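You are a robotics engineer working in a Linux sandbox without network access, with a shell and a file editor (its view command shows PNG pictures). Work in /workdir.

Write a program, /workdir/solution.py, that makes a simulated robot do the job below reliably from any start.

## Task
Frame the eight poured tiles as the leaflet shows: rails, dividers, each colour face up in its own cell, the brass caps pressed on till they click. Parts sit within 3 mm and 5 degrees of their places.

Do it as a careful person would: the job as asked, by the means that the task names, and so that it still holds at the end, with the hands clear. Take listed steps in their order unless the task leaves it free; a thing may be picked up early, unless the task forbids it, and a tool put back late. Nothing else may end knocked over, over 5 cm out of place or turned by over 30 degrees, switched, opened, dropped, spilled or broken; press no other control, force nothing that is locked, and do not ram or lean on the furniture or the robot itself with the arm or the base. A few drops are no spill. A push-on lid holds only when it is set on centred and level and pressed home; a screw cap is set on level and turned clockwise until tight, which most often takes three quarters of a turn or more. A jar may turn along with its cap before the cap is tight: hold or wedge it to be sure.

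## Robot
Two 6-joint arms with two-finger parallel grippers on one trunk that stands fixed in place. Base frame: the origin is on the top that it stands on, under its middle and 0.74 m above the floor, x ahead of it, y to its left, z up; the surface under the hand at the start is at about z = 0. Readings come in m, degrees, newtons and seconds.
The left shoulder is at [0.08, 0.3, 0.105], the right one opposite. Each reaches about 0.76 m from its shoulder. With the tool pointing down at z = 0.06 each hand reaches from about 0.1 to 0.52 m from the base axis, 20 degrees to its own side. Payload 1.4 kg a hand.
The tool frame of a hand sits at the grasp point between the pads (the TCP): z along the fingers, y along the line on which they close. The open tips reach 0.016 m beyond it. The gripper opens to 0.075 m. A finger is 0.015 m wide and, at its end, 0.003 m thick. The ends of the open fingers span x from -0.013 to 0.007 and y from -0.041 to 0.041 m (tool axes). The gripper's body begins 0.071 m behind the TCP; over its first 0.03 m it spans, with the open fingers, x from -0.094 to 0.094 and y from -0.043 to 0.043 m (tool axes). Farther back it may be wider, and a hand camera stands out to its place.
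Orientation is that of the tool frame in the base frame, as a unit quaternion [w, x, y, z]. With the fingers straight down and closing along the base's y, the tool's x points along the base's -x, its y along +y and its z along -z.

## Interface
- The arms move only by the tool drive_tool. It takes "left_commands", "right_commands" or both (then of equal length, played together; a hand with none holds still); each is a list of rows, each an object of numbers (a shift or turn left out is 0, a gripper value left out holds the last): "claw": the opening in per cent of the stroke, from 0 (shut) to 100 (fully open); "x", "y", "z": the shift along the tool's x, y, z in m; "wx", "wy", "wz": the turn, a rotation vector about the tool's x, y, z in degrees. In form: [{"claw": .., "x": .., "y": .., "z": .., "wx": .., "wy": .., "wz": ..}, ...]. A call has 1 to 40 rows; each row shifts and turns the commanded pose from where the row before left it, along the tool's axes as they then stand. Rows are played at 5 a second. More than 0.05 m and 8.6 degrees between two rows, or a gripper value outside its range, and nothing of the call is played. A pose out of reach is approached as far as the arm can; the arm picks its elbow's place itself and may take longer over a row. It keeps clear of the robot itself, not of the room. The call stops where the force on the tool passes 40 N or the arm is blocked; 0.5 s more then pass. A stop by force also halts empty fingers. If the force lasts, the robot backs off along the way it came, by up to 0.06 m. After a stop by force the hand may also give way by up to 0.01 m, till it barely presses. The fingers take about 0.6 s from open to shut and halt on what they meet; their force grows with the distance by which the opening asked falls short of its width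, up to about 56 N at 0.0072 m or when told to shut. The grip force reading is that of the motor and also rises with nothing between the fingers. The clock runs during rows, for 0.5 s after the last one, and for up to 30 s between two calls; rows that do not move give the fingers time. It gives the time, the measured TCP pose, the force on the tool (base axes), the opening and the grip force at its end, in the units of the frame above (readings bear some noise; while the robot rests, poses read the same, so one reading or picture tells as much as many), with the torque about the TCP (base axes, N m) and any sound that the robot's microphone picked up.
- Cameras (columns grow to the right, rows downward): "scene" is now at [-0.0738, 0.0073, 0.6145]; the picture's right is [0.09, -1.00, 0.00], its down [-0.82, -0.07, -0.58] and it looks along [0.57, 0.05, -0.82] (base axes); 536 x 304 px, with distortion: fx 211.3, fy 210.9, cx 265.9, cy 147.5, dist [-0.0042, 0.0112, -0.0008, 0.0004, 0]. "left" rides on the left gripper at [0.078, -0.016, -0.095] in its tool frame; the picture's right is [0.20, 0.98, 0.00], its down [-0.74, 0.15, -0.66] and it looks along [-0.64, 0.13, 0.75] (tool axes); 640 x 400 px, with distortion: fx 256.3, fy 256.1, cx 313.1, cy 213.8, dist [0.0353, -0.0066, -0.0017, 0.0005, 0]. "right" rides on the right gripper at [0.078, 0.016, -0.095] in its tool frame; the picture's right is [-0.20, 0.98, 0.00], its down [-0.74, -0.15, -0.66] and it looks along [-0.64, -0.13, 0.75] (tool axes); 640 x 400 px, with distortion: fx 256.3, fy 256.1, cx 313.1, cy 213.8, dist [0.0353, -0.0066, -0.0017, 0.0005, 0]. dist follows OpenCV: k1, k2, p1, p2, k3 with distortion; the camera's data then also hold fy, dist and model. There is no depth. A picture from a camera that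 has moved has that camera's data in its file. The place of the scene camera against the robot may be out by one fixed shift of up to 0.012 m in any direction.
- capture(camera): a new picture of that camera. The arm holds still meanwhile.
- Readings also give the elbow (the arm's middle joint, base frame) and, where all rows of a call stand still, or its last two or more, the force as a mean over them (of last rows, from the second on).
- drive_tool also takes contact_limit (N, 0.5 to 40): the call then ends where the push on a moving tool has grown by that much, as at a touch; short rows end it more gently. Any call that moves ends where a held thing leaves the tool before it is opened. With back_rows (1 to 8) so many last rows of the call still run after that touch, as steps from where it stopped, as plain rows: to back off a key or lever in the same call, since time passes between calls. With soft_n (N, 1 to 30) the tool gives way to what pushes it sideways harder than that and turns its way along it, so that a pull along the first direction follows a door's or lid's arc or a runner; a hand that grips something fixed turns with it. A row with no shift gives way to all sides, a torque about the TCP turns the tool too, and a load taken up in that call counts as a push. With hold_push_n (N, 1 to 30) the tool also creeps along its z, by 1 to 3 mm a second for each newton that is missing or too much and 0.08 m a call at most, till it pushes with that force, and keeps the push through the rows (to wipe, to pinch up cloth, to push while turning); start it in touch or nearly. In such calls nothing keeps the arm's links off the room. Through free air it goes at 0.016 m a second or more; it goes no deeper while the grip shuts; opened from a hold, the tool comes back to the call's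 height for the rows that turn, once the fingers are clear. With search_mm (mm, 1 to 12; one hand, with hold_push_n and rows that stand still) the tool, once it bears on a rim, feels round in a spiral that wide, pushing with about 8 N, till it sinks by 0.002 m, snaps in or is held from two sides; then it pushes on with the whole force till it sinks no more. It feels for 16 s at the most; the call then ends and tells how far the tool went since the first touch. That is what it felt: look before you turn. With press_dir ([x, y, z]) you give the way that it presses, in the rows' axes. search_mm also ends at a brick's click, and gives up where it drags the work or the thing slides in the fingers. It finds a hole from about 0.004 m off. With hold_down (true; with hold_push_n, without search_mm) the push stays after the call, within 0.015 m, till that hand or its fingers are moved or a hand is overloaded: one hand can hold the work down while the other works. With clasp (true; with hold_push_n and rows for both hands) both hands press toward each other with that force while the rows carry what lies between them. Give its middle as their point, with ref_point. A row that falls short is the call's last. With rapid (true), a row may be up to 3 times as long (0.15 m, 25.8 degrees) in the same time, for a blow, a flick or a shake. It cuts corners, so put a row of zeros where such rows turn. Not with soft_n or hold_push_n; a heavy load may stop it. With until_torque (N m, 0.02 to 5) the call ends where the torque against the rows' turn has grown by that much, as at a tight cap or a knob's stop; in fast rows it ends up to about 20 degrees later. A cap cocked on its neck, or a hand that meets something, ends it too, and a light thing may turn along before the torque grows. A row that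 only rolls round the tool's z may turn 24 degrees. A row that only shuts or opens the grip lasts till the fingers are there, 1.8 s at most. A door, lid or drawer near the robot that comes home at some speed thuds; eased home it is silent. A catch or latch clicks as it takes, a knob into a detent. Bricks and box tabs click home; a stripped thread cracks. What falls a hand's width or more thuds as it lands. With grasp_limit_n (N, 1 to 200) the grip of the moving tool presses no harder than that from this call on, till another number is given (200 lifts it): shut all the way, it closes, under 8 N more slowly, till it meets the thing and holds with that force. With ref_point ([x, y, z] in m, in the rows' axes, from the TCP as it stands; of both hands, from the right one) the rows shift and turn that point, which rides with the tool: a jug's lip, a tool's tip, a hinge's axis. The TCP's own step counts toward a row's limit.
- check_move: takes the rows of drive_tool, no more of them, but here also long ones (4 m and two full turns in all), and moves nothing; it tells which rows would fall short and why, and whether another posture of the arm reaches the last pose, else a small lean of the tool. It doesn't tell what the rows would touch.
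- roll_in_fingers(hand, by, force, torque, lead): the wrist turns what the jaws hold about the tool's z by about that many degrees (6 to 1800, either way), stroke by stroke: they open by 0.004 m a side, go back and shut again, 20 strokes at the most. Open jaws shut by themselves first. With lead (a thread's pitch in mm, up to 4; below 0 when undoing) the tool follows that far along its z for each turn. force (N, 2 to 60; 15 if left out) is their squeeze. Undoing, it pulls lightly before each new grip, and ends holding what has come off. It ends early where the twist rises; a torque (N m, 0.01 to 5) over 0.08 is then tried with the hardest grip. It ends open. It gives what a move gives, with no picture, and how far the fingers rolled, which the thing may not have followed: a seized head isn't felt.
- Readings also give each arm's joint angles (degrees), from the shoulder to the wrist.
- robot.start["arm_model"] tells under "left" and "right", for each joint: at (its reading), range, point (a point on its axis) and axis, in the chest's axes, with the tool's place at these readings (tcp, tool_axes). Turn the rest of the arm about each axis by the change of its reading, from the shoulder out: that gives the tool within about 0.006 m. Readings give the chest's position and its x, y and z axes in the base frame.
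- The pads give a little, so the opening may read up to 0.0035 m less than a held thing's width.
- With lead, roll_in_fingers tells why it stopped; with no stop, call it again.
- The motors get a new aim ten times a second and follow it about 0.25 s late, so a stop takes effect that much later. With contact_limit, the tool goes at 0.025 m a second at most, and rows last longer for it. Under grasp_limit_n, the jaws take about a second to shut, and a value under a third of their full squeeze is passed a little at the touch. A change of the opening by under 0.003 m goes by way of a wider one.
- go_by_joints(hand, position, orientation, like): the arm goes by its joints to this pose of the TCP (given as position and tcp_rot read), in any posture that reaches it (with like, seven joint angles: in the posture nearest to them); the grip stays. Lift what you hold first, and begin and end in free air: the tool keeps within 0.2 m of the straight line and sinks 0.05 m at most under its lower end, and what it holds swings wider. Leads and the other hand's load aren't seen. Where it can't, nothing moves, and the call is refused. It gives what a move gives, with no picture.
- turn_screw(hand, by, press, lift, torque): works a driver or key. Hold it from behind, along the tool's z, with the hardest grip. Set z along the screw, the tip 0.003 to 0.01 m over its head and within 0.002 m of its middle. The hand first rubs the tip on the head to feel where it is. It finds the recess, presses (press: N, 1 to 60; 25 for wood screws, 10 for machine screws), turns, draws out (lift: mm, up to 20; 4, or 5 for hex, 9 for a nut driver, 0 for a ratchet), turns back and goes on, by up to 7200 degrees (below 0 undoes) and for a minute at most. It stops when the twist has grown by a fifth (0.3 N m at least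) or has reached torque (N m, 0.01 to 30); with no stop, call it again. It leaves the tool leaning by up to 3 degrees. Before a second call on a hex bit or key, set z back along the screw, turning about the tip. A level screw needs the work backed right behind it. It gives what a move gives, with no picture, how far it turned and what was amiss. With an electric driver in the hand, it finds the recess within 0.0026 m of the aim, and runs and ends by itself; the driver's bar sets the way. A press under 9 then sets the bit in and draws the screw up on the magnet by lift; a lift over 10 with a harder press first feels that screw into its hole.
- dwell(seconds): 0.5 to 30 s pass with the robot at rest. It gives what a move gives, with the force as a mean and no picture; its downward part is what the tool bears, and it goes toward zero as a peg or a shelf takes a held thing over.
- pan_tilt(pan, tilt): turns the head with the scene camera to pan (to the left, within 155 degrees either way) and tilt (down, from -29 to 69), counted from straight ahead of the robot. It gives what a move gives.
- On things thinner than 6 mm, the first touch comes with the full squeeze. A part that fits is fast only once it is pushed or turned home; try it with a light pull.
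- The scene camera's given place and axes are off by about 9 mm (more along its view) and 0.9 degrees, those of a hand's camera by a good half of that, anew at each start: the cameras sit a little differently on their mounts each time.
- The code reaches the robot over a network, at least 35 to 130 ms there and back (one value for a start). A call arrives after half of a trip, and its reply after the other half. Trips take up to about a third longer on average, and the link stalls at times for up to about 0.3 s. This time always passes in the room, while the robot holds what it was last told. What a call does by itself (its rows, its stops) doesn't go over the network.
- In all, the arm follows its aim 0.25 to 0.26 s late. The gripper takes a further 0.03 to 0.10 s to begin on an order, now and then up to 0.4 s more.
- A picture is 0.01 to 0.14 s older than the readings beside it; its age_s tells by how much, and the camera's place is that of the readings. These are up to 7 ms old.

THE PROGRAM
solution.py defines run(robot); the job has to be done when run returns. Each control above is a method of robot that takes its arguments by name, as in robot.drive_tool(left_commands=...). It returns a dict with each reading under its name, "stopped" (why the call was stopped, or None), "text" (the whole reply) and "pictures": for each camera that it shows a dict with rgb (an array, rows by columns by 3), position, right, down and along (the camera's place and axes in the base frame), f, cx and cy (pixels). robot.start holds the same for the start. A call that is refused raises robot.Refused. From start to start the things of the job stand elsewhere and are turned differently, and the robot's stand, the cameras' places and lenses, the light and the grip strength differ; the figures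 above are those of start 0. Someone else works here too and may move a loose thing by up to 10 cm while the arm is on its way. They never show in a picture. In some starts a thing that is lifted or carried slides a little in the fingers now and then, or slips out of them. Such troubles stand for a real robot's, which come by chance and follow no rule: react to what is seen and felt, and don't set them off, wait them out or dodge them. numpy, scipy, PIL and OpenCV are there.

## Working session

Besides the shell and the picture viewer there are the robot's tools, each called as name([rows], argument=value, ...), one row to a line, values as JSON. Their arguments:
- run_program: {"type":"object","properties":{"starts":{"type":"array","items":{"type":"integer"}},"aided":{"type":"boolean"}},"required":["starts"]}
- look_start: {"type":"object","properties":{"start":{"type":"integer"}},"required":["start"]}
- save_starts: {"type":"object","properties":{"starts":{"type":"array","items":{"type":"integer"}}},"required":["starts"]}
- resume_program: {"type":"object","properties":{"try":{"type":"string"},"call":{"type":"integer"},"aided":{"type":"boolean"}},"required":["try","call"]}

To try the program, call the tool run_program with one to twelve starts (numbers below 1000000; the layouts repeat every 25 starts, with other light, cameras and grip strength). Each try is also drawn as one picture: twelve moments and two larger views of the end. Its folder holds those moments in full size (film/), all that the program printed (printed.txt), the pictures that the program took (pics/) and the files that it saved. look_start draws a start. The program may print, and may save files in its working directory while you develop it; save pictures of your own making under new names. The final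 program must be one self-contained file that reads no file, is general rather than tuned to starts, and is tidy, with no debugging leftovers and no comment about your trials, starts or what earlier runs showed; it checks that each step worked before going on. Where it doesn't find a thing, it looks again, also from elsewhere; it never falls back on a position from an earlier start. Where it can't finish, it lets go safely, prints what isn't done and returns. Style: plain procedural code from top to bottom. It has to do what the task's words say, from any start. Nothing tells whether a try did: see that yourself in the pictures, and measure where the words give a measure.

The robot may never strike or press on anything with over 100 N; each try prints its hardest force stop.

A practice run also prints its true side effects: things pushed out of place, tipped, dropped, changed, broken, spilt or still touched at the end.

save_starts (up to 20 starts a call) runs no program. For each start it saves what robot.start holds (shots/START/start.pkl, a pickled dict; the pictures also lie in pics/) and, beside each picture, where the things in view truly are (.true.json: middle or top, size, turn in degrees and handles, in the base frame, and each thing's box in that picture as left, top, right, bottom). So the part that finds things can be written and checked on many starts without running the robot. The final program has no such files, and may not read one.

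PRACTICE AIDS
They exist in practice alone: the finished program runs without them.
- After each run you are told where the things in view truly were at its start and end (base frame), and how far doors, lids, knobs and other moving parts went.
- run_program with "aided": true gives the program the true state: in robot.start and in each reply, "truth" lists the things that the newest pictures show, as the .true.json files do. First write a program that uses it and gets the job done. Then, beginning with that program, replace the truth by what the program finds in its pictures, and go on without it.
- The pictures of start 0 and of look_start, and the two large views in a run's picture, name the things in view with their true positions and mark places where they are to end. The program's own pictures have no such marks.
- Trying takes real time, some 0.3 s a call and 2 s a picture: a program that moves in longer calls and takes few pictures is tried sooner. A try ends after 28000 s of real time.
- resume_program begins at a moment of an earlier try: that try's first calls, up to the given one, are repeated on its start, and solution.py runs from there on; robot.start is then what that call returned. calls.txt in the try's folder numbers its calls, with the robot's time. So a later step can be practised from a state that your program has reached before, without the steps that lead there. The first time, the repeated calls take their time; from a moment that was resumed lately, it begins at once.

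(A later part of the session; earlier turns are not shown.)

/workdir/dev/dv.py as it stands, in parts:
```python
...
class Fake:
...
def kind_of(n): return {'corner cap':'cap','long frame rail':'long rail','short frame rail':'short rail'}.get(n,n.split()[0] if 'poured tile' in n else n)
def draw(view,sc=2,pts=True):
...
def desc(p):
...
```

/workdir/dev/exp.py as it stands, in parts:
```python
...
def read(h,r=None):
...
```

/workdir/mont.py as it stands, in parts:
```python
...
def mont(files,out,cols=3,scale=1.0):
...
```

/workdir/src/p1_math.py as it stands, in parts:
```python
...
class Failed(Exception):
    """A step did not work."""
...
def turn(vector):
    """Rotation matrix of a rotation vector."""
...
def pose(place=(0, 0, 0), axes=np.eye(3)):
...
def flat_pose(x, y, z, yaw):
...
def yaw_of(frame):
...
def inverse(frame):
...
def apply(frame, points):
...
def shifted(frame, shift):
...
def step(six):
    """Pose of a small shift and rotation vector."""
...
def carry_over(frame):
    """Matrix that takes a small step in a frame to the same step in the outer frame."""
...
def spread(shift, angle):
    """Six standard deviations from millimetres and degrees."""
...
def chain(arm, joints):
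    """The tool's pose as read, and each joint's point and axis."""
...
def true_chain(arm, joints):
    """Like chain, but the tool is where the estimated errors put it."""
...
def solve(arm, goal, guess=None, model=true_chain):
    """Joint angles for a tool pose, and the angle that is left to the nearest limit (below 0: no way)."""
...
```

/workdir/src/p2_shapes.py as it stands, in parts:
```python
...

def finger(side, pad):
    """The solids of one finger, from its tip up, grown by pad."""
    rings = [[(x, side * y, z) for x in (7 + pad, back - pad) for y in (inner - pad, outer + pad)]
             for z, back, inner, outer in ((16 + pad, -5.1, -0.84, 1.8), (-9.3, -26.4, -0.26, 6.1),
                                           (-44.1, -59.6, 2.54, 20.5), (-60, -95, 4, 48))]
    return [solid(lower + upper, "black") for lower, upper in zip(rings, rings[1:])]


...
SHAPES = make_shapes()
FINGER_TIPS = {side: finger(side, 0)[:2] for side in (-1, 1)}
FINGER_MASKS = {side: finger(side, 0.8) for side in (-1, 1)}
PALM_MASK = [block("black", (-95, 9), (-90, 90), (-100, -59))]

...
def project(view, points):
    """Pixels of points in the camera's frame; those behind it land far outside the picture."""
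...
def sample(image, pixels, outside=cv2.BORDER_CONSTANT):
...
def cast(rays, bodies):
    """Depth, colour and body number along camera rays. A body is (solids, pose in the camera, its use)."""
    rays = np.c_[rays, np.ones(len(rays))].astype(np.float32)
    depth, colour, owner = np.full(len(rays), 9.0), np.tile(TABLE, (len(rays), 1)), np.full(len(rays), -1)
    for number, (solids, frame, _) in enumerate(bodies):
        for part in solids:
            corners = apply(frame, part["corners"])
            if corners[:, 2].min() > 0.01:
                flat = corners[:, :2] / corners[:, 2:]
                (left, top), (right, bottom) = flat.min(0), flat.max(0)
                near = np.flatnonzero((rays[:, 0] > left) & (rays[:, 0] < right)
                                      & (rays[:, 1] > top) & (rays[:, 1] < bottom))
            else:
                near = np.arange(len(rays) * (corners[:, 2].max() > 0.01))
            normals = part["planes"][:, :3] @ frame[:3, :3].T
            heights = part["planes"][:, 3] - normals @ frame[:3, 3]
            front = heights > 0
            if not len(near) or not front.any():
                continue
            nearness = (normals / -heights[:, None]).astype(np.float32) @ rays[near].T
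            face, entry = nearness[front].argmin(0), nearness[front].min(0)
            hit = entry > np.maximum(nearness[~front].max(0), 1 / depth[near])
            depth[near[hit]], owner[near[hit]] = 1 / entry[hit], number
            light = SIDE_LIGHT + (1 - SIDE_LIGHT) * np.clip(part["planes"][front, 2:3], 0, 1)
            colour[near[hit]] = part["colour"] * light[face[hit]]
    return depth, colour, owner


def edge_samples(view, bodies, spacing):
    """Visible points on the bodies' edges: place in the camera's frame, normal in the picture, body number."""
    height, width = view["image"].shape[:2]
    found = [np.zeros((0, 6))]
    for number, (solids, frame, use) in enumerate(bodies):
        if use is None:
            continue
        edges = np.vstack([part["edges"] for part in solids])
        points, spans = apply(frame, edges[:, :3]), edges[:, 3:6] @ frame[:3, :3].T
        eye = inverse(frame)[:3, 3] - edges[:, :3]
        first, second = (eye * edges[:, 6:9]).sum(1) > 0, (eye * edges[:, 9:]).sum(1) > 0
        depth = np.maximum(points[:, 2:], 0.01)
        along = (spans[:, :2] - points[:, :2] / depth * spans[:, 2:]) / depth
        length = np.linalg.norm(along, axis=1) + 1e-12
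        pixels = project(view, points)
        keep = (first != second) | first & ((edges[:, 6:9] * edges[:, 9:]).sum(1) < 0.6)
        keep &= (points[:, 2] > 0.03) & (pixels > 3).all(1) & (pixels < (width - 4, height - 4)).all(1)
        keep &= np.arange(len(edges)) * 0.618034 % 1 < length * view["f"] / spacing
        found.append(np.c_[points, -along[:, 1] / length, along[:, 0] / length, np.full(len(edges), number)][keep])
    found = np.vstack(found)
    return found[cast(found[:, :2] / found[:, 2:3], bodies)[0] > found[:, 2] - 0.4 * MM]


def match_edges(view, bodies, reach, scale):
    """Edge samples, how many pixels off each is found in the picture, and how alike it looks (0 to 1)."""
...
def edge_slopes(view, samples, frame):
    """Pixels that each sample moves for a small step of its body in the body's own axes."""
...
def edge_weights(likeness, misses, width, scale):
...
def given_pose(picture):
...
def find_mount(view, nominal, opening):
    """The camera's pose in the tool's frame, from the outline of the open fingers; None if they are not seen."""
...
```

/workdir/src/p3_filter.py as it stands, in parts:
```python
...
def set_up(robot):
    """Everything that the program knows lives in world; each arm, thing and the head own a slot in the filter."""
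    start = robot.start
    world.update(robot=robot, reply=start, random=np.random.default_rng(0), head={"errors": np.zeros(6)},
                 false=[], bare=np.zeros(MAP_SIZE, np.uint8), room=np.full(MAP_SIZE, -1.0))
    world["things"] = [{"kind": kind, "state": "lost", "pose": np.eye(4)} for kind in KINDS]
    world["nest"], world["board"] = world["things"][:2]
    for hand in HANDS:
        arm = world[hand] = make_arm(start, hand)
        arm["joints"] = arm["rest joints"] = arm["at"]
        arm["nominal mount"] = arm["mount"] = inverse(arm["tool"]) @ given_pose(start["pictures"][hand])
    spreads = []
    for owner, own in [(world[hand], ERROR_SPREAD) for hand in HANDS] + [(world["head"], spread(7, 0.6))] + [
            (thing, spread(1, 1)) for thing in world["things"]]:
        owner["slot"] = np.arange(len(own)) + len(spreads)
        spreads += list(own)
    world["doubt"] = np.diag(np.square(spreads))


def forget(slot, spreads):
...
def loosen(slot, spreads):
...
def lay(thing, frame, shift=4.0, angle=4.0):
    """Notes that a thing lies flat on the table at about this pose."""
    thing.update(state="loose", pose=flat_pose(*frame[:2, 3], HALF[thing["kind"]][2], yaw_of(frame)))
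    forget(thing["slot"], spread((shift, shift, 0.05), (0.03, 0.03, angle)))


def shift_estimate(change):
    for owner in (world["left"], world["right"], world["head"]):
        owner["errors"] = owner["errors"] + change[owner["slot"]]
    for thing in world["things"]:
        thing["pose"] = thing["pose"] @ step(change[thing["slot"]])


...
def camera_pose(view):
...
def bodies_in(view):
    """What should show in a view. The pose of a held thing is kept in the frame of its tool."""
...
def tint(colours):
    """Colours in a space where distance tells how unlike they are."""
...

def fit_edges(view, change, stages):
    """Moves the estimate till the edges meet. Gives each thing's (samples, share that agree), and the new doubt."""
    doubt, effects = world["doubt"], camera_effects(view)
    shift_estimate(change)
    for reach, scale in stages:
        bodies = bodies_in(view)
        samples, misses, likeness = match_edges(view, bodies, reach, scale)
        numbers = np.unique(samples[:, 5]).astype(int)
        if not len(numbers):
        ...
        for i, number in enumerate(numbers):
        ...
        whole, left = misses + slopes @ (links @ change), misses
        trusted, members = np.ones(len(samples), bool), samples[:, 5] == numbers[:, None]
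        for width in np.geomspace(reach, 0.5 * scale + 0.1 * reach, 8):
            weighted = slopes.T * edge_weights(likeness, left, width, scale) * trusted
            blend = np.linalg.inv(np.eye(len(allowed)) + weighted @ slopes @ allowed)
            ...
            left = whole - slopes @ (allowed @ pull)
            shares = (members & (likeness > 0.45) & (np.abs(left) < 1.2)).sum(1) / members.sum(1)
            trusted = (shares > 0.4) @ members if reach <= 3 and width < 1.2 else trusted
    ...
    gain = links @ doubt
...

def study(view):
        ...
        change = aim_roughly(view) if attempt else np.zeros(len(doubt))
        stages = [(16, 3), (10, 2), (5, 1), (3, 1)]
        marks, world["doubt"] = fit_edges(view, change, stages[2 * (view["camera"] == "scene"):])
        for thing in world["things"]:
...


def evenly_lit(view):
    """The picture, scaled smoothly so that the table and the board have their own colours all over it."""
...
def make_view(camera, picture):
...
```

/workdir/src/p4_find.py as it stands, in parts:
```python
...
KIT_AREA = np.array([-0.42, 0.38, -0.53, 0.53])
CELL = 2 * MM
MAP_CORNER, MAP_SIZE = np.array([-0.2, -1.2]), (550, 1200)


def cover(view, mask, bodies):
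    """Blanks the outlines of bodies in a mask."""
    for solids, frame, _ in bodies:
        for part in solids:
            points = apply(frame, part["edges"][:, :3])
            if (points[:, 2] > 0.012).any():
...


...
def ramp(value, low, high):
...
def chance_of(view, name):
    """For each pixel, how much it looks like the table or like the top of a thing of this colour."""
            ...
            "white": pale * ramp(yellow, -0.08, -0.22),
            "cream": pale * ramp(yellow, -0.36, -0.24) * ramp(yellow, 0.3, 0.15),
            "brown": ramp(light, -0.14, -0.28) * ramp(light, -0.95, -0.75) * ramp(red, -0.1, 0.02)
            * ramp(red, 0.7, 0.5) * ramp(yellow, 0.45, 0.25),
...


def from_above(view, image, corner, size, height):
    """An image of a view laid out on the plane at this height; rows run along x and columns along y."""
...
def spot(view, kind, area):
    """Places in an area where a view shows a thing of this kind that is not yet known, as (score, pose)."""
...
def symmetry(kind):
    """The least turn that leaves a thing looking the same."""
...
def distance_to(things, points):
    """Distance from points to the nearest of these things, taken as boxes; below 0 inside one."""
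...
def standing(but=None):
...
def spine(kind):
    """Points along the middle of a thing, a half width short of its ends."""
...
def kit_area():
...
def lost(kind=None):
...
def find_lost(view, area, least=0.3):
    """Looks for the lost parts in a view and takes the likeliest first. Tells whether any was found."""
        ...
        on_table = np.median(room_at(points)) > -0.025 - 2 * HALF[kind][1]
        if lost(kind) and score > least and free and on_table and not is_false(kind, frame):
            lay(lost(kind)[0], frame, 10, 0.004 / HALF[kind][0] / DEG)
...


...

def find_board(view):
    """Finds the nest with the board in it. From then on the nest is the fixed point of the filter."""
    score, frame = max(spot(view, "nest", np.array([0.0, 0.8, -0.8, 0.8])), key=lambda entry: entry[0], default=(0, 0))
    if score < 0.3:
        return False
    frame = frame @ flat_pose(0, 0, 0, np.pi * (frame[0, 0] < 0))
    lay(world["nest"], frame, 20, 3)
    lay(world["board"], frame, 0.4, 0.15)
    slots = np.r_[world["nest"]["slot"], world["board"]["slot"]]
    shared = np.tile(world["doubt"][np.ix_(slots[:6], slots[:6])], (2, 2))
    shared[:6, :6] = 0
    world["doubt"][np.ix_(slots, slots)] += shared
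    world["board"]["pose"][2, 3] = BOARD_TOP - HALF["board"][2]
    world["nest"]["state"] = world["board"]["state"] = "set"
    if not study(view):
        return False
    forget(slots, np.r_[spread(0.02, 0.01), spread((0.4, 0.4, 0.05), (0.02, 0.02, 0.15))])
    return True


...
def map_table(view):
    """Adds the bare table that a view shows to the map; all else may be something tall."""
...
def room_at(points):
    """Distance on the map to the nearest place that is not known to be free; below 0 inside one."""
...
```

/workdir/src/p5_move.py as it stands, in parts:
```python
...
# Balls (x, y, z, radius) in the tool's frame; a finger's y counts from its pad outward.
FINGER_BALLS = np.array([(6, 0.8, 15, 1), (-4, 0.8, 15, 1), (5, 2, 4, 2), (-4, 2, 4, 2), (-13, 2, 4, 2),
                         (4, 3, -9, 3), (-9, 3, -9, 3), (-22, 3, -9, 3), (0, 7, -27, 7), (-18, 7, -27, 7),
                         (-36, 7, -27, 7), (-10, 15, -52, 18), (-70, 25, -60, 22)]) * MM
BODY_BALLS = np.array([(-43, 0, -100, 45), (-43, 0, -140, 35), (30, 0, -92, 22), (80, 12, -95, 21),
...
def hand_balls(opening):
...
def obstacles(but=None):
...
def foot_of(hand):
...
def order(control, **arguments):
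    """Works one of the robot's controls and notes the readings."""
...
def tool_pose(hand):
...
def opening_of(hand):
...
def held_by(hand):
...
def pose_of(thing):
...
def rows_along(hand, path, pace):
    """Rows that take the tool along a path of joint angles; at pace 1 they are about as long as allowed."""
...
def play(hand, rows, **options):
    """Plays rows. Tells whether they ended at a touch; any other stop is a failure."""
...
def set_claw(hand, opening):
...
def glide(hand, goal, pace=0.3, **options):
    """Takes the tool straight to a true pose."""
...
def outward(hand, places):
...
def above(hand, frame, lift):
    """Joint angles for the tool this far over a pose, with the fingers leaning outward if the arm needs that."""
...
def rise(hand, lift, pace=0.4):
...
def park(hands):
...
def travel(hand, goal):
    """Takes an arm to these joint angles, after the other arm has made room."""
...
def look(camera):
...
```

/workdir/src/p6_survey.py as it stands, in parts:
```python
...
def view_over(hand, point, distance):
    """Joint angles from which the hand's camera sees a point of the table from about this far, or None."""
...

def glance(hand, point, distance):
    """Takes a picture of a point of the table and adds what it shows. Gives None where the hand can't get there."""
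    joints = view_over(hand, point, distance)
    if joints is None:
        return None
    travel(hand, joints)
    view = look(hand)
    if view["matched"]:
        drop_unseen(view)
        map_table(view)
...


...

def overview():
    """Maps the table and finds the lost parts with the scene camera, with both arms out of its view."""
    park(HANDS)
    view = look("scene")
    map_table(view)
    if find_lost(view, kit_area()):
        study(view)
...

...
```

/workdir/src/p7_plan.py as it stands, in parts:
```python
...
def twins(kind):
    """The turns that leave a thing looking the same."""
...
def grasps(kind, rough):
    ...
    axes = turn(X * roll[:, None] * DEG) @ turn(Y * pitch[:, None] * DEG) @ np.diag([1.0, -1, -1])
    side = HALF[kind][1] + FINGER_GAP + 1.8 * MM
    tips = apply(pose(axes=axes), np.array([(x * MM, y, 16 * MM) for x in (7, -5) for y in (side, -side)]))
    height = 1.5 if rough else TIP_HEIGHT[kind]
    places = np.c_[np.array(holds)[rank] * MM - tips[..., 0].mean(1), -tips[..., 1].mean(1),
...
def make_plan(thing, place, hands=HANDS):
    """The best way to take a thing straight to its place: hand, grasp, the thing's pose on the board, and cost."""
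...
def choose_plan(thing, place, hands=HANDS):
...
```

```bash
cd /workdir; python3 - <<'E'
def sub(f,*pairs):
    s=open(f).read()
    for a,b in zip(pairs[::2],pairs[1::2]):
        assert a in s,(f,a)
        s=s.replace(a,b)
    open(f,'w').write(s)
open('dev/ed.py','w').write('''def sub(f,*pairs):
    f='/workdir/src/'+[n for n in sorted(__import__('os').listdir('/workdir/src')) if n.startswith(f)][0] if len(f)==2 else f
    s=open(f).read()
    for a,b in zip(pairs[::2],pairs[1::2]):
        assert s.count(a)==1,(f,a,s.count(a))
        s=s.replace(a,b)
    open(f,'w').write(s)
def redef(f,name,text):
    import re
    f='/workdir/src/'+[n for n in sorted(__import__('os').listdir('/workdir/src')) if n.startswith(f)][0]
    s=open(f).read();a=s.index('def '+name+'(');m=re.search(r'\\n\\n\\n(?=\\S)',s[a:]);b=a+m.start() if m else len(s.rstrip())
    open(f,'w').write(s[:a]+text.strip('\\n')+s[b:] if text else s[:a]+s[b+3:])
''')
exec(open('dev/ed.py').read())
sub('p2','''((16 + pad, -5.1, -0.84, 1.8), (-9.3, -26.4, -0.26, 6.1),
                                           (-44.1, -59.6, 2.54, 20.5), (-60, -95, 4, 48))''','''((16 + pad, -5.5, 0.4, 3.1), (-10.2, -27.5, 1, 7.6),
                                           (-46.1, -61.9, 3.9, 22.5), (-62.6, -98.5, 5.4, 51))''','(-100, -59))','(-100, -61))')
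sub('p5','''[(6, 0.8, 15, 1), (-4, 0.8, 15, 1), (5, 2, 4, 2), (-4, 2, 4, 2), (-13, 2, 4, 2),
                         (4, 3, -9, 3), (-9, 3, -9, 3), (-22, 3, -9, 3), (0, 7, -27, 7), (-18, 7, -27, 7),
                         (-36, 7, -27, 7), (-10, 15, -52, 18), (-70, 25, -60, 22)]''','''[(6, 2, 15, 1), (-4, 2, 15, 1), (5, 3, 4, 2), (-4, 3, 4, 2), (-13, 3, 4, 2),
                         (4, 4, -9, 3), (-9, 4, -9, 3), (-22, 4, -9, 3), (0, 8, -27, 7), (-18, 8, -27, 7),
                         (-36, 8, -27, 7), (-10, 15, -54, 18), (-70, 25, -62, 22)]''')
sub('p7','FINGER_GAP + 1.8 * MM','FINGER_GAP + 3 * MM','height = 1.5 if rough','height = 2 if rough')
sub('p3','''def shift_estimate(''','''def tie(thing, frame, anchor, spreads):
    """Notes that a thing sits at this pose on another, give or take so much."""
    thing.update(state="set", pose=anchor["pose"] @ frame)
    link, doubt = carry_over(inverse(frame)), world["doubt"]
    doubt[thing["slot"]] = link @ doubt[anchor["slot"]]
    doubt[:, thing["slot"]] = doubt[:, anchor["slot"]] @ link.T
    loosen(thing["slot"], spreads)


def jolt_board():
    """The board has a little play in its nest, and what is set on it moves along."""
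    links = np.zeros((len(world["doubt"]), 6))
    for thing in world["things"][1:]:
        if thing["state"] == "set":
            links[thing["slot"]] = carry_over(inverse(thing["pose"]) @ world["board"]["pose"])
            loosen(thing["slot"], spread((0.3, 0.3, 0), (0, 0, 0.15)) * (thing is not world["board"]))
    world["doubt"] += links * spread((0.3, 0.3, 0), (0, 0, 0.1)) ** 2 @ links.T


def shift_estimate(''',
'''        trusted, members =''','''        sizes = 0.8 + 0.35 * MM * view["f"] / samples[:, 2]
        trusted, members =''',
'edge_weights(likeness, left, width, scale) * trusted','edge_weights(likeness, left, width * sizes, scale) * trusted',
'(np.abs(left) < 1.2))','(np.abs(left) < 1.2 * sizes))')
redef('p4','find_board','''
def find_board(view):
    """Finds the nest with the board in it. From then on the nest is the fixed point of the filter."""
    nest, board = world["nest"], world["board"]
    nest["state"] = board["state"] = "lost"
    score, frame = max(spot(view, "nest", np.array([0.0, 0.8, -0.8, 0.8])), key=lambda entry: entry[0], default=(0, 0))
    if score < 0.3:
        return False
    lay(nest, frame @ flat_pose(0, 0, 0, np.pi * (frame[0, 0] < 0)), 20, 3)
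    in_nest = pose(Z * (BOARD_TOP - HALF["board"][2] - HALF["nest"][2]))
    tie(board, in_nest, nest, BOARD_PLAY)
    if not study(view):
        return False
    nest["state"] = "set"
    forget(nest["slot"], spread(0.02, 0.01))
    tie(board, in_nest, nest, BOARD_PLAY)
    return True
''')
sub('p4','CELL = 2 * MM\n','CELL = 2 * MM\nBOARD_PLAY = spread((0.4, 0.4, 0.05), (0.02, 0.02, 0.15))\n')
redef('p6','survey','''
def find_camera(hand):
    """Learns where the camera sits against the fingers, from a picture taken at rest."""
    arm, picture = world[hand], order("capture", camera=hand)["pictures"][hand]
    arm["nominal mount"] = arm["mount"] = inverse(chain(arm, arm["joints"])[0]) @ given_pose(picture)
    mount = find_mount(make_view(hand, picture), arm["nominal mount"], opening_of(hand))
    arm["mount"] = arm["mount"] if mount is None else mount
    return mount is not None


def survey():
    """Finds the hands' cameras, the board and the parts, and learns the errors of both arms."""
    for hand in HANDS:
        found = False
        for bearing in (world[hand]["joints"][0] / DEG, -100):
            play(hand, rows_along(hand, np.radians([[bearing, 0, 70, 80, 90, 0]]), 1) + [{}, {}])
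            found = found or find_camera(hand)
        play(hand, rows_along(hand, [PARK], 1))
        if not found and not find_camera(hand):
            raise Failed(f"the {hand} camera does not show the fingers")
    for pan in (world["robot"].start["head pan, tilt"][0], 0, 35, -35):
        order("pan_tilt", pan=pan, tilt=58)
        if find_board(look("scene")):
            break
    else:
        raise Failed("the board is not in sight")
    overview()
    middle = world["nest"]["pose"][:3, 3] * (1, 1, 0)
    for hand in HANDS:
        way = outward(hand, middle)
        nearer = way * max(np.linalg.norm(middle - foot_of(hand)) - 0.5, 0)
        for shift, distance in ((0, 0.2), (0.14, 0.13), (-0.14, 0.13)):
            glance(hand, middle - nearer + np.cross(Z, way) * shift, distance)


def search(kind, near):
    """Looks for a lost part of this kind: around a point, then from the head, then all over the table."""
    count, area = len(lost(kind)), kit_area()
    grid = [np.array([x, y, 0]) for y in np.linspace(area[2] + 0.1, area[3] - 0.1, 5) for x in (0.58, 0.38, 0.18)]
    for point in [near, None] + sorted(grid, key=lambda point: np.linalg.norm(point - near)):
        if point is None:
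            overview()
        else:
            hands = sorted(HANDS, key=lambda hand: np.linalg.norm(point - foot_of(hand)))
            any(glance(hand, point * (1, 1, 0), distance) for hand in hands for distance in (0.17, 0.24))
        if len(lost(kind)) < count:
            return
    raise Failed(f"a {kind} can't be found")
''')
redef('p6','drop_unseen','''
def shows_table(view, thing):
    """Whether a view shows bare table where a good part of a thing's top should be."""
    half = HALF[thing["kind"]]
    top = np.array([(x, y, 1) for x in np.linspace(-0.8, 0.8, 9) for y in (-0.5, 0, 0.5)]) * half
    pixels = project(view, apply(inverse(camera_pose(view)) @ thing["pose"], top))
    return sample(chance_of(view, "table"), pixels[None]).mean() > 0.2


def take_stock(view):
    """Loose parts that a view shows to be gone are lost; lost ones that it shows are found."""
    if view["matched"]:
        for thing in standing():
            if thing["state"] == "loose" and thing["samples"] > 5 and thing["agreement"] < 0.4 and shows_table(view, thing):
                thing["state"] = "lost"
        map_table(view)
        if find_lost(view, kit_area(), 0.3 if view["camera"] == "scene" else 0.4):
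            study(view)
            map_table(view)
    return view
''')
redef('p6','glance','''
def glance(hand, point, distance):
    """Looks at a point of the table. Tells whether the hand could get there."""
    joints = view_over(hand, point, distance)
    if joints is not None:
        travel(hand, joints)
        take_stock(look(hand))
    return joints is not None
''')
redef('p6','overview','''
def overview():
    """Looks at everything with the scene camera, with both arms out of its way."""
    park(HANDS)
    return take_stock(look("scene"))
''')
E
cat > src/p8_skills.py <<'E'


# ---------------------------------------------------------------- picking and setting down

def corners_of(kind):
    return HALF[kind] * [(x, y, -1) for x in (-1, 1) for y in (-1, 1)]


def is_seen(thing):
    return thing["samples"] >= 8 and thing["agreement"] > 0.4


def working_opening(thing, frame):
    """How far the fingers may open around a thing with the tool at this pose."""
    narrow = 2 * (HALF[thing["kind"]][1] + FINGER_GAP)
    balls = hand_balls(narrow)
    near = (distance_to(obstacles(thing)[2:], apply(frame, balls[:, :3])) - balls[:, 3]).min()
    return narrow + 2 * np.clip((near - FINGER_GAP) / 2, 0, 3 * MM)


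def approach(thing, place):
    """Goes over a thing with a plan that still fits after a close look, and gives that plan."""
    hands = HANDS
    for _ in range(4):
        plan, before = choose_plan(thing, place, hands), thing["pose"]
        if np.isinf(plan["cost"]):
            plan = choose_plan(thing, place)
        if np.isinf(plan["cost"]):
            any(glance(hand, before[:3, 3] * (1, 1, 0), 0.12) for hand in world["random"].permutation(HANDS))
            continue
        hands = (plan["hand"],)
        set_claw(plan["hand"], 2 * HALF[thing["kind"]][1] + 0.022)
        travel(plan["hand"], above(plan["hand"], before @ plan["grasp"], 0.05))
        loosen(thing["slot"], spread((1, 1, 0), (0, 0, 1)))
        take_stock(look(plan["hand"]))
        if thing["state"] == "lost" or not is_seen(thing):
            thing["state"] = "lost"
            raise Failed(f"the {thing['kind']} is not where it was")
        if np.abs(gap(before, thing["pose"]) / spread(4, 4)).max() < 1:
            return plan
    raise Failed(f"there is no way to take the {thing['kind']}")


def pick(thing, plan):
    hand, width = plan["hand"], 2 * HALF[thing["kind"]][1]
    tips = apply(plan["grasp"], FINGER_BALLS[:2, :3])[:, 2].min()
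    lift = HALF[thing["kind"]][2] - tips + 5 * MM
    set_claw(hand, working_opening(thing, thing["pose"] @ plan["grasp"]))
    play(hand, rows_along(hand, [above(hand, thing["pose"] @ plan["grasp"], lift)], 0.5))
    look(hand)
    if not is_seen(thing):
        raise Failed(f"the {thing['kind']} is not between the fingers")
    goal = thing["pose"] @ plan["grasp"]
    settle(hand, true_chain(world[hand], above(hand, goal, lift - MM))[0], 1.2 * MM)
    if not glide(hand, goal, contact_limit=8):
        settle(hand, goal, 1.0 * MM, contact_limit=6)
    if tool_pose(hand)[2, 3] > goal[2, 3] + 3 * MM:
        raise Failed(f"the fingers did not get down around the {thing['kind']}")
    frame = inverse(tool_pose(hand)) @ thing["pose"]
    set_claw(hand, 0)
    if not -3.5 * MM < opening_of(hand) - width < 2.5 * MM:
        raise Failed(f"the fingers missed the {thing['kind']}")
    thing.update(state=hand, pose=pinched(thing["kind"], frame))
    forget(thing["slot"], spread(1.0, 1.5))
    rise(hand, 0.035)
    check_load(hand)


def pinched(kind, frame):
    """A thing's pose in the tool's frame once the fingers have squared it up between them."""
    across = max((frame @ twins(kind))[:, :3, 1], key=lambda axis: axis[1])
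    return pose(frame[:3, 3] * (1, 0, 1), turn(np.cross(across, Y)) @ frame[:3, :3])


def check_load(hand):
    """Looks how the held thing sits in the fingers, since it may have slid."""
    thing = held_by(hand)
    if opening_of(hand) < 2 * HALF[thing["kind"]][1] - 4 * MM:
        raise Failed(f"the {thing['kind']} slipped out")
    loosen(thing["slot"], spread(0.7, 0.7))
    look(hand)
    if not is_seen(thing):
        raise Failed(f"the {thing['kind']} is not seen in the fingers")


def let_go(hand):
    thing = held_by(hand)
    thing.update(pose=pose_of(thing), state="loose")
    set_claw(hand, working_opening(thing, tool_pose(hand)))
    rise(hand, 0.04)


def put_down(thing, plan):
    """Lays the held thing on a free spot."""
    hand, spot_pose = plan["hand"], plan["spot"]
    travel(hand, above(hand, spot_pose @ plan["grasp"], 0.04))
    check_load(hand)
    glide(hand, shifted(spot_pose @ plan["grasp"], -Z * MM), contact_limit=5)
    let_go(hand)
    lay(thing, thing["pose"], 2, 2)
    thing["pose"][2, 3] = spot_pose[2, 3]


def target_of(thing, place):
    """Where a thing belongs. The parts that it has to fit between count as they really sit."""
    goal = world["board"]["pose"] @ place
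    shifts, weights = np.zeros(3), np.full(3, 1e-6)
    for other in standing(thing)[2:]:
        touching = distance_to([other], apply(goal, np.vstack([spine(thing["kind"]), corners_of(thing["kind"])]))).min()
        if other["state"] == "set" and other["kind"] not in TILES + ("cap",) and touching < 2.5 * MM:
            own = inverse(world["board"]["pose"] @ other["place"])
            error = apply(other["pose"] @ own, goal[None, :3, 3])[0] - goal[:3, 3]
            binds = np.abs(other["pose"][:3, 1]) + 3 * (thing["kind"] == "short divider" and other["kind"] == "long divider")
            shifts, weights = shifts + error * binds, weights + binds
    if thing["kind"] in TILES + ("short divider",):
        return shifted(goal, shifts / weights * (1, 1, 0))
    return goal


def height_over(thing, frame):
    """How far the corners of a thing are over those of a pose."""
    return (apply(pose_of(thing), corners_of(thing["kind"])) - apply(frame, corners_of(thing["kind"])))[:, 2]


def line_up(thing, place, lift):
    """Brings the held thing exactly over its place, picture by picture."""
    hand = thing["state"]
    for _ in range(5):
        goal = shifted(target_of(thing, place), Z * lift)
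        miss = apply(pose_of(thing), corners_of(thing["kind"])) - apply(goal, corners_of(thing["kind"]))
        if np.abs(miss / (0.7, 0.7, 1.5)).max() < MM:
            return
        glide(hand, goal @ inverse(thing["pose"]))
        check_load(hand)


def set_in(thing, plan):
    """Sets the held thing in its place."""
    hand, place, entry = plan["hand"], plan["place"], ENTRY[thing["kind"]] * MM
    travel(hand, above(hand, target_of(thing, place) @ inverse(thing["pose"]), entry + 0.02))
    check_load(hand)
    for attempt in range(6):
        line_up(thing, place, entry + 3 * MM)
        goal = target_of(thing, place)
        glide(hand, shifted(goal, -Z * MM) @ inverse(thing["pose"]), contact_limit=8)
        jolt_board()
        check_load(hand)
        if height_over(thing, goal).mean() > 2.5 * MM and thing["kind"] != "cap":
            down = (-tool_pose(hand)[2, :3]).tolist()
            play(hand, [{}] * 5, hold_push_n=8, search_mm=3, press_dir=down)
            jolt_board()
            check_load(hand)
        if thing["kind"] == "cap":
            for force in (8, 8, 8):
                glide(hand, shifted(tool_pose(hand), -Z * 0.008), contact_limit=force)
                check_load(hand)
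        if height_over(thing, goal).mean() < 2.5 * MM:
            break
    else:
        raise Failed(f"the {thing['kind']} does not go in")
    let_go(hand)
    if not sits_well(hand, thing, place):
        raise Failed(f"the {thing['kind']} does not sit right")


def sits_well(hand, thing, place):
    """Looks whether a thing lies in its place, and notes it as set if so."""
    tie(thing, place, world["board"], spread((1.5, 1.5, 2), (2, 1.5, 1)))
    thing["place"] = place
    view = look(hand)
    miss = apply(thing["pose"], corners_of(thing["kind"])) - apply(world["board"]["pose"] @ place, corners_of(thing["kind"]))
    if not is_seen(thing) or np.abs(miss).max() > 2.5 * MM:
        thing["state"] = "loose"
        return False
    tie(thing, place, world["board"], spread((0.6, 0.6, 0.1), (0.1, 0.05, 0.4)))
    study(view)
    return True
E
cat > src/p9_run.py <<'E'


# ---------------------------------------------------------------- the job

def bring(kind, place):
    """Fills one place with a part of this kind."""
    loose = [thing for thing in standing() if thing["kind"] == kind and thing["state"] == "loose"]
    if not loose:
        search(kind, lost(kind)[0]["pose"][:3, 3])
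        return bring(kind, place)
    thing = min(loose, key=lambda thing: make_plan(thing, place)["cost"])
    for _ in range(4):
        plan = approach(thing, place)
        pick(thing, plan)
        if "place" in plan:
            return set_in(thing, plan)
        put_down(thing, plan)
    raise Failed(f"the {kind} did not get near its place")
E
python3 - <<'E'
exec(open('/workdir/dev/ed.py').read())
redef('p5','miss_of','')
redef('p5','settle','''
def settle(hand, goal, tolerance, **options):
    """Glides again while the tool is off its goal, since friction leaves it a little off each time."""
    for _ in range(3):
        if np.linalg.norm(tool_pose(hand)[:3, 3] - goal[:3, 3]) < tolerance or glide(hand, goal, **options):
            return
''')
E
cat > dev/rec.py <<'E'
# development wrapper: logs calls, draws overlays, saves the state for resuming
import pickle,copy,traceback,functools
LOG=open('log.txt','w')
def say(*a):
    print(f"[{Rec.n} {world['reply'].get('clock',0):.0f}s]",*a,file=LOG,flush=True)
class Rec:
    n=0;truth=[]
    def __init__(s,robot): s.r=robot;s.start=robot.start;s.Refused=robot.Refused
    def __getattr__(s,name):
        def f(**k):
            Rec.n+=1;r=getattr(s.r,name)(**k)
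            if name=='capture': Rec.truth=r.get('truth') or []
            if name=='drive_tool':
                h='left' if 'left_commands' in k else 'right';R=k[h+'_commands'];o={a:b for a,b in k.items() if 'commands' not in a and a!='press_dir'}
                extra={a:b for a,b in r.items() if not a.startswith(('left_','right_','chest','head','text','truth','pictures','clock','stopped in')) and b and 'allow' not in a}
                if 'changed by as much' in extra.get('stopped',''): extra['stopped']='TOUCH'
                if o or extra or VERBOSE: say('drive',h[0],len(R),f"{np.linalg.norm([sum(x.get(c,0) for x in R) for c in 'xyz'])*1000:.1f}",*o.values(),'F',r[h+'_contact_force'],'op',r[h+'_opening'],extra or '')
            return r
        return f
VERBOSE=False
def save_state(tag):
    pickle.dump((Rec.n,{k:v for k,v in world.items() if k!='robot'}),open(f'state_{Rec.n:04d}_{tag}.pkl','wb'))
def errs(th):
    T=[t for t in Rec.truth if kind_of(t['name'])==th['kind']]
    if not T or th['state']=='lost': return ''
    P=pose_of(th);t=min(T,key=lambda t:np.linalg.norm(P[:3,3]-t['centre']));s=symmetry(th['kind'])/DEG
    return f"true z {t['centre'][2]*1000:.0f} t{t['tilt']}"
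_study=study
def study(view):
    pickle.dump(({k:v for k,v in view.items() if k not in('image','chances')},{k:v for k,v in world.items() if k not in('robot','bare','room','reply')}),open(f'view_{Rec.n:04d}.pkl','wb'))
    H=[t for t in world['things'] if t['state']==view['camera']];P0=H and H[0]['pose'];C0=camera_pose(view)
    ok=_study(view)
    bad=[f"{t['kind']}:{t['samples']}:{t['agreement']:.2f}" for t in world['things'] if t['state']!='lost' and t.get('samples',0)>15 and t['agreement']<.5]
    s=f"cam {np.linalg.norm(gap(C0,camera_pose(view))[:3])*1000:.1f}"
    if H:
        t=H[0];s+=f" held {t['samples']}:{t['agreement']:.2f} slid {np.round(gap(P0,t['pose'])/spread(1,1),1)[[0,2,4]]}"
        if CUR.get('place') is not None:
            g=gap(target_of(t,CUR['place']),pose_of(t))/spread(1,1)
            if np.abs(g[:2]).max()<20: s+=f" off {np.round(g,1)} {errs(t)}"
    say('study',view['camera'][0],'' if ok else 'UNMATCHED',f"{view['agreement']:.2f}",s,bad or '')
    cv2.imwrite(f"v{Rec.n:04d}.jpg",draw(view,1 if view['camera']!='scene' else 2),[cv2.IMWRITE_JPEG_QUALITY,90])
    return ok
CUR={}
def hook(name,before=None,after=None):
    f=globals()[name]
    def g(*a,**k):
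        if before: before(*a,**k)
        r=f(*a,**k)
        if after: after(r,*a,**k)
        return r
    globals()[name]=g
hook('bring',lambda kind,place:(CUR.clear(),say('=== BRING',kind,place[:2,3]*1000),save_state('bring')))
hook('choose_plan',after=lambda p,t,*a:say('plan',t['kind'],np.round(t['pose'][:2,3]*1000),desc(p),np.round(p['spot'][:3,3]*1000) if 'spot' in p else ''))
hook('set_in',lambda t,p:(CUR.update(place=p['place']),world.update(cur=(t,p)),save_state('set')))
hook('sits_well',after=lambda r,h,t,p:say('SITS',r,np.round(gap(world['board']['pose']@p,t['pose'])/spread(1,1),1),errs(t)))
hook('pinched',lambda k,f:say('pinch',np.round(f[:3,3]*1000,1),'op',[opening_of(h) for h in HANDS]))
def dev_run(robot,body,state=None):
    t0=time.time();robot=Rec(robot)
    try:
        if state:
            Rec.n,w=pickle.load(open(state,'rb'));world.update(w,robot=robot)
        else: set_up(robot)
        body()
    except Exception:
        say(traceback.format_exc());print(traceback.format_exc()[-300:])
    save_state('end');say('real',time.time()-t0)
E
cat > solution.py <<'E'
exec(open('/workdir/dev/dv.py').read())
exec(open('/workdir/dev/rec.py').read())
def body():
    survey()
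    for places in STEPS:
        for kind,place in places: bring(kind,place)
def run(robot):
    dev_run(robot,body)
E
python3 -c "exec(open('dev/dv.py').read())"
```

```text
(no output)
```

run_program(starts=[100], aided=true)

```text
start 100: the program ran to its end; ended at 66 s after 27 calls; force stops 0; side effects: none; picture: runs/011_start100/film.png
truly, at the start (base frame, m): long frame rail middle [0.497, 0.035, 0.006], turned -89.0 degrees; short frame rail middle [0.295, -0.173, 0.006], turned -3.0 degrees; long frame rail middle [0.17, 0.032, 0.006], turned 75.0 degrees; short frame rail middle [0.285, -0.236, 0.006], turned 9.0 degrees; long divider middle [0.343, -0.285, 0.005], turned 0.0 degrees; short divider middle [0.411, -0.212, 0.005], turned -99.0 degrees; short divider middle [0.577, -0.308, 0.005], turned 64.0 degrees; short divider middle [0.442, -0.348, 0.005], turned -9.0 degrees; teal poured tile middle [0.199, 0.361, 0.01], turned 114.0 degrees; gold poured tile middle [0.272, 0.451, 0.01], turned 80.0 degrees; cream poured tile middle [0.499, 0.243, 0.01], turned 92.0 degrees; green poured tile middle [0.251, 0.245, 0.01], turned -167.0 degrees; blue poured tile middle [0.581, 0.399, 0.01], turned -179.0 degrees; purple poured tile middle [0.464, 0.356, 0.01], turned 129.0 degrees; pink poured tile middle [0.175, 0.246, 0.01], turned -6.0 degrees; red poured tile middle [0.358, 0.282, 0.01], turned -170.0 degrees
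truly, at the end (base frame, m): long frame rail middle [0.497, 0.035, 0.006], turned -89.0 degrees; short frame rail middle [0.295, -0.173, 0.006], turned -3.0 degrees; long frame rail middle [0.128, 0.054, 0.006], turned 71.0 degrees; short frame rail middle [0.285, -0.236, 0.006], turned 9.0 degrees; long divider middle [0.343, -0.285, 0.005], turned 0.0 degrees; short divider middle [0.411, -0.212, 0.005], turned -99.0 degrees; short divider middle [0.577, -0.308, 0.005], turned 64.0 degrees; short divider middle [0.442, -0.348, 0.005], turned -9.0 degrees; teal poured tile middle [0.199, 0.361, 0.01], turned 114.0 degrees; gold poured tile middle [0.272, 0.451, 0.01], turned 80.0 degrees; cream poured tile middle [0.499, 0.243, 0.01], turned 92.0 degrees; green poured tile middle [0.251, 0.245, 0.01], turned -167.0 degrees; blue poured tile middle [0.581, 0.399, 0.01], turned -179.0 degrees; purple poured tile middle [0.464, 0.356, 0.01], turned 129.0 degrees; pink poured tile middle [0.175, 0.246, 0.01], turned -6.0 degrees; red poured tile middle [0.358, 0.282, 0.01], turned -170.0 degrees
^^^^^^^^^^
  File "<string>", line 48, in g
  File "/workdir/src/p9_run.py", line 13, in bring
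    plan = approach(thing, place)
  File "/workdir/src/p8_skills.py", line 38, in approach
    raise Failed(f"the {thing['kind']} is not where it was")
<run_path>.Failed: the long rail is not where it was
```

```bash
cd /workdir; d=$(ls -d runs/*|tail -1); cut -c1-260 $d/log.txt | head -150
```

```text
[10 18s] study s  0.97 cam 5.2 
[11 18s] study s  0.97 cam 1.3 
[11 18s] study s  0.98 cam 1.6 
[13 34s] study l  0.96 cam 21.1 
[15 37s] study l  0.93 cam 9.8 
[17 40s] study l  0.97 cam 2.6 
[20 56s] study r  0.98 cam 12.2 
[22 58s] study r  0.98 cam 3.7 
[24 61s] study r  0.95 cam 2.1 
[24 61s] === BRING long rail [69.  0.]
[24 61s] plan long rail [181.  39.] r c0.3 p10 
[27 66s] study r  0.62 cam 2.3 ['long rail:258:0.03']
[27 66s] study r  0.82 cam 0.2 ['long rail:74:0.00']
[27 66s] Traceback (most recent call last):
  File "<string>", line 63, in dev_run
  File "solution.py", line 6, in body
    for kind,place in places: bring(kind,place)
                              ~~~~~^^^^^^^^^^^^
  File "<string>", line 48, in g
  File "/workdir/src/p9_run.py", line 13, in bring
    plan = approach(thing, place)
  File "/workdir/src/p8_skills.py", line 38, in approach
    raise Failed(f"the {thing['kind']} is not where it was")
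<run_path>.Failed: the long rail is not where it was

[27 66s] real 71.01025438308716
```

View /workdir/runs/011_start100/v0027.jpg

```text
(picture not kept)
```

```bash
cd /workdir; python3 - <<'E'
exec(open('/workdir/dev/ed.py').read())
sub('p2','''        if use is None:
            continue''','''        if not use:
            continue''',
'''A body is (solids, pose in the camera, its use)."""''','''

    A body is (solids, pose in the camera, use). Its use is true if its edges are to be matched, False if it is
    only background, and None if it masks the picture.
    """''','''along camera rays. \n''','''along camera rays.\n''',
'''def finger(side, pad):
    """The solids of one finger, from its tip up, grown by pad."""
    rings = [[(x, side * y, z) for''','''def finger(side, pad, shift=0.0):
    """The solids of one finger, from its tip up, grown by pad."""
    rings = [[(x, side * (y + shift), z) for''','FINGER_TIPS = {side: finger(side, 0)[:2] for side in (-1, 1)}\n','')
redef('p2','find_mount','''
def tolerances(view, samples):
    """Pixels by which each edge sample may be off and still agree."""
    return 1 + 0.4 * MM * view["f"] / samples[:, 2]


def fit_alone(view, solids, frame, others, spreads, stages=((16, 3), (10, 2), (5, 1), (3, 1))):
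    """Fits one body with the camera fixed. Gives its pose, its edge samples and the share of them that agree."""
    firmness, offset = np.diag(spreads ** -2.0), np.zeros(6)
    others = [(shape, place, None if use is None else False) for shape, place, use in others]
    for reach, scale in stages:
        samples, misses, likeness = match_edges(view, [(solids, frame @ step(offset), True)] + others, reach, scale)
        slopes, change = edge_slopes(view, samples, frame @ step(offset)), np.zeros(6)
        for width in np.geomspace(reach, 0.5 * scale + 0.1 * reach, 8):
            weighted = slopes.T * edge_weights(likeness, misses - slopes @ change, width * tolerances(view, samples), scale)
            change = np.linalg.solve(weighted @ slopes + firmness, weighted @ misses - firmness @ offset)
        offset = offset + change
    agree = (likeness > 0.45) & (np.abs(misses - slopes @ change) < tolerances(view, samples))
    return frame @ step(offset), len(agree), agree.sum() / max(len(agree), 1)


def find_mount(view, nominal, opening):
    """The camera's pose in the tool's frame, from the outline of the open fingers; None if they are not seen."""
    tips = [part for side in (-1, 1) for part in finger(side, 0, opening / MM / 2)[:2]]
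    outline = np.zeros(view["image"].shape[:2], np.uint8)
    for part in tips:
        pixels = project(view, apply(inverse(nominal), part["corners"]))
        cv2.fillConvexPoly(outline, cv2.convexHull(pixels.astype(np.int32)), 1)
    dark = (view["image"].max(2) < 85) & (np.ptp(view["image"], axis=2) < 30)
    overlap = cv2.matchTemplate(dark[110:290, 130:500].astype(np.float32) - 0.5,
                                outline[150:250, 170:460].astype(np.float32) - 0.5, cv2.TM_CCORR)
    row, column = np.unravel_index(overlap.argmax(), overlap.shape)
    tool = shifted(inverse(nominal), np.array([column - 40, row - 40, 0]) * 0.12 / view["f"])
    for stages in (((16, 2), (10, 2)), ((6, 1), (3, 1), (2, 1))):
        tool, count, share = fit_alone(view, tips, tool, [(PALM_MASK, tool @ pose(Z * 0.016), None)], spread(8, 0.3), stages)
    return inverse(tool) if count > 30 and share > 0.7 else None
''')
sub('p3','''        sizes = 0.8 + 0.35 * MM * view["f"] / samples[:, 2]
''','''        sizes = tolerances(view, samples)
''','(np.abs(left) < 1.2 * sizes))','(np.abs(left) < sizes))')
sub('p4','''        for part in solids:
            points = apply(frame, part["edges"][:, :3])''','''        for part in solids[solids is SHAPES["board"]:]:
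            points = apply(frame, part["edges"][:, :3])''','"""Blanks the outlines of bodies in a mask."""','"""Blanks the outlines of bodies in a mask, but not the face of the board, where things may lie."""',
'ramp(yellow, 0.3, 0.15),\n            "brown"','ramp(yellow, 0.12, 0.02),\n            "brown"')
redef('p4','is_false','')
redef('p4','find_lost','''
def resting_pose(kind, frame):
    """The level pose at which a thing would rest here, on the table or on what lies there."""
    points = apply(frame, spine(kind)) * (1, 1, 0)
    tops = [thing["pose"][2, 3] + HALF[thing["kind"]][2] for thing in standing()
            if distance_to([thing], points + Z * thing["pose"][2, 3]).min() < 0]
    return flat_pose(*frame[:2, 3], max(tops + [0]) + HALF[kind][2], yaw_of(frame))


def find_lost(view, area):
    """Looks for the lost parts in a view, the likeliest first; their edges must fit. Tells whether any was found."""
    count, camera = len(lost()), camera_pose(view)
    found = [(score, frame, kind) for kind in KIND_COLOUR if lost(kind) for score, frame in spot(view, kind, area)]
    for score, frame, kind in sorted(found, key=lambda entry: -entry[0]):
        points = apply(frame, spine(kind))
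        free = distance_to(standing()[2:], points).min() > 0.5 * HALF[kind][1]
        if lost(kind) and free and np.median(room_at(points)) > -0.025 - 2 * HALF[kind][1]:
            level = resting_pose(kind, frame)
            level[:2, 3] += (camera - level)[:2, 3] * (level - frame)[2, 3] / camera[2, 3]
            fitted, samples, share = fit_alone(view, SHAPES[kind], inverse(camera) @ level, bodies_in(view),
                                               spread((8, 8, 0.1), (0.1, 0.1, 6)), stages_for(view))
            if samples >= 5 and share > 0.5 and share + score > 0.95:
                lay(lost(kind)[0], camera @ fitted, 6, 0.003 / HALF[kind][0] / DEG)
    return len(lost()) < count
''')
sub('p4','lay(nest, frame @ flat_pose(0, 0, 0, np.pi * (frame[0, 0] < 0)), 20, 3)','lay(nest, frame @ flat_pose(0, 0, 0, np.pi * (frame[0, 0] < 0)), 20, 3)')
sub('p3','''    """Notes that a thing lies flat on the table at about this pose."""
    thing.update(state="loose", pose=flat_pose(*frame[:2, 3], HALF[thing["kind"]][2], yaw_of(frame)))''','''    """Notes that a thing lies flat at about this pose."""
    thing.update(state="loose", pose=flat_pose(*frame[:3, 3], yaw_of(frame)))''',
'''        stages = [(16, 3), (10, 2), (5, 1), (3, 1)]
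        marks, world["doubt"] = fit_edges(view, change, stages[2 * (view["camera"] == "scene"):])''','''        marks, world["doubt"] = fit_edges(view, change, stages_for(view))''',
'''def study(view):''','''def stages_for(view):
    """How far to seek edges, and how much to blur, in pixels, from coarse to fine."""
    return ((5, 1), (3, 1)) if view["camera"] == "scene" else ((16, 3), (10, 2), (5, 1), (3, 1))


def study(view):''','false=[], ','')
sub('p2',', stages=((16, 3), (10, 2), (5, 1), (3, 1))):',', stages):')
sub('p6','find_lost(view, kit_area(), 0.3 if view["camera"] == "scene" else 0.4)','find_lost(view, kit_area())')
sub('p8','''    lay(thing, thing["pose"], 2, 2)
    thing["pose"][2, 3] = spot_pose[2, 3]''','''    lay(thing, flat_pose(*thing["pose"][:2, 3], spot_pose[2, 3], yaw_of(thing["pose"])), 2, 2)''')
s=open('dev/dv.py').read()
s+='''
def load_view(f):
    v,w=pickle.load(open(f,'rb'));world.update(w)
    d=os.path.dirname(f);n=int(f[-8:-4]);S=sorted(glob.glob(d+'/state_*'));S=[x for x in S if int(x.split('state_')[1][:4])<=n][-1:] or S[:1]
    w=pickle.load(open(S[0],'rb'))[1];world.update(bare=w['bare'],room=w['room'],reply=w['reply'])
    v['image']=evenly_lit(v);return v
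'''
open('dev/dv.py','w').write(s)
E
cat > t3.py <<'E'
exec(open('dev/dv.py').read())
v=load_view('runs/011_start100/view_0027.pkl')
for t in world['things']:
    if t['kind']=='long rail' and t['pose'][0,3]<.3: t['state']='lost'
_f=fit_alone
def fit_alone(v,s,f,*a):
    r=_f(v,s,f,*a);print('fit',(camera_pose(v)@f)[:2,3]*1000,(camera_pose(v)@r[0])[:2,3]*1000,r[1:]);return r
print([(round(s,2),f[:2,3]*1000) for s,f in spot(v,'long rail',kit_area())])
print(find_lost(v,kit_area()))
tn=tint(v['image'])-tint(TABLE)
print([tn[y,x] for x,y in((335,55),(340,100),(345,150),(350,200),(355,250))])
for h in HANDS:
  for s in(100,119,111,118):
    st,log=pickle.load(open(f'runs/007_start{s}/log.pkl','rb'));set_up(Fake(st));fit_alone=_f
    vv=make_view(h,st['pictures'][h]);m=find_mount(vv,world[h]['nominal mount'],.075);print(None if m is None else gap(world[h]['nominal mount'],m)/spread(1,1))
E
export OPENBLAS_NUM_THREADS=1; python3 t3.py
```

```text
[(np.float64(0.47), array([-36.15, 208.81])), (np.float64(0.41), array([-36.15, 278.81])), (np.float64(0.25), array([125.85, -89.19])), (np.float64(0.2), array([161.85,  38.81])), (np.float64(0.34), array([179.85,  38.81])), (np.float64(0.37), array([183.85,  94.81]))]
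fit [-36.15 208.81] [-50.07 207.76] (73, np.float64(0.3561643835616438))
fit [-36.15 278.81] [-48.76 279.95] (79, np.float64(0.2911392405063291))
fit [179.85  38.81] [179.6   40.66] (196, np.float64(0.2653061224489796))
fit [125.85 -89.19] [120.33 -88.58] (77, np.float64(0.974025974025974))
True
[array([-0.45,  0.11, -0.31], dtype=float32), array([-0.45,  0.15, -0.25], dtype=float32), array([-0.76,  0.4 , -0.01], dtype=float32), array([-1.07,  0.48, -0.02], dtype=float32), array([-0.59,  0.32, -0.11], dtype=float32)]
[-0.61 -2.23 -2.4   0.03  0.02 -0.02]
[-2.16 -3.41 -4.58 -0.11  0.03  0.14]
[ 8.84 -8.74 -7.51 -0.36 -0.07  0.22]
[-2.74  5.79  5.36 -0.42 -0.16  0.15]
[ 7.26  0.77 -5.95  0.1   0.01 -0.11]
None
[ 2.61  2.57 -1.57  0.   -0.13  0.03]
None
```

```bash
cd /workdir; cat > t3.py <<'E'
exec(open('dev/dv.py').read())
v=load_view('runs/011_start100/view_0027.pkl')
for t in world['things']:
    if t['kind']=='long rail' and t['pose'][0,3]<.3: t['state']='lost'
find_lost(v,kit_area())
cor=np.array([-.05,-.2]);im=from_above(v,v['image'],cor,(180,250),.012).clip(0,255).astype(np.uint8)[::-1,::-1,::-1];ch=from_above(v,chance_of(v,'brown')*255,cor,(180,250),.012).astype(np.uint8)[::-1,::-1]
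mont([draw(v,1),cv2.resize(np.hstack([im,np.dstack([ch]*3)]),None,fx=1.5,fy=1.5)],'pics/m.png',2,1)
print([(t['pose'][:2,3],yaw_of(t['pose'])/DEG) for t in standing() if t['kind']=='long rail'],camera_pose(v)[:3,3])
E
export OPENBLAS_NUM_THREADS=1; python3 t3.py
```

```text
[(array([ 0.12, -0.09]), np.float64(74.19748562040294)), (array([0.51, 0.04]), np.float64(89.90206271541267))] [ 0.12 -0.12  0.15]
```

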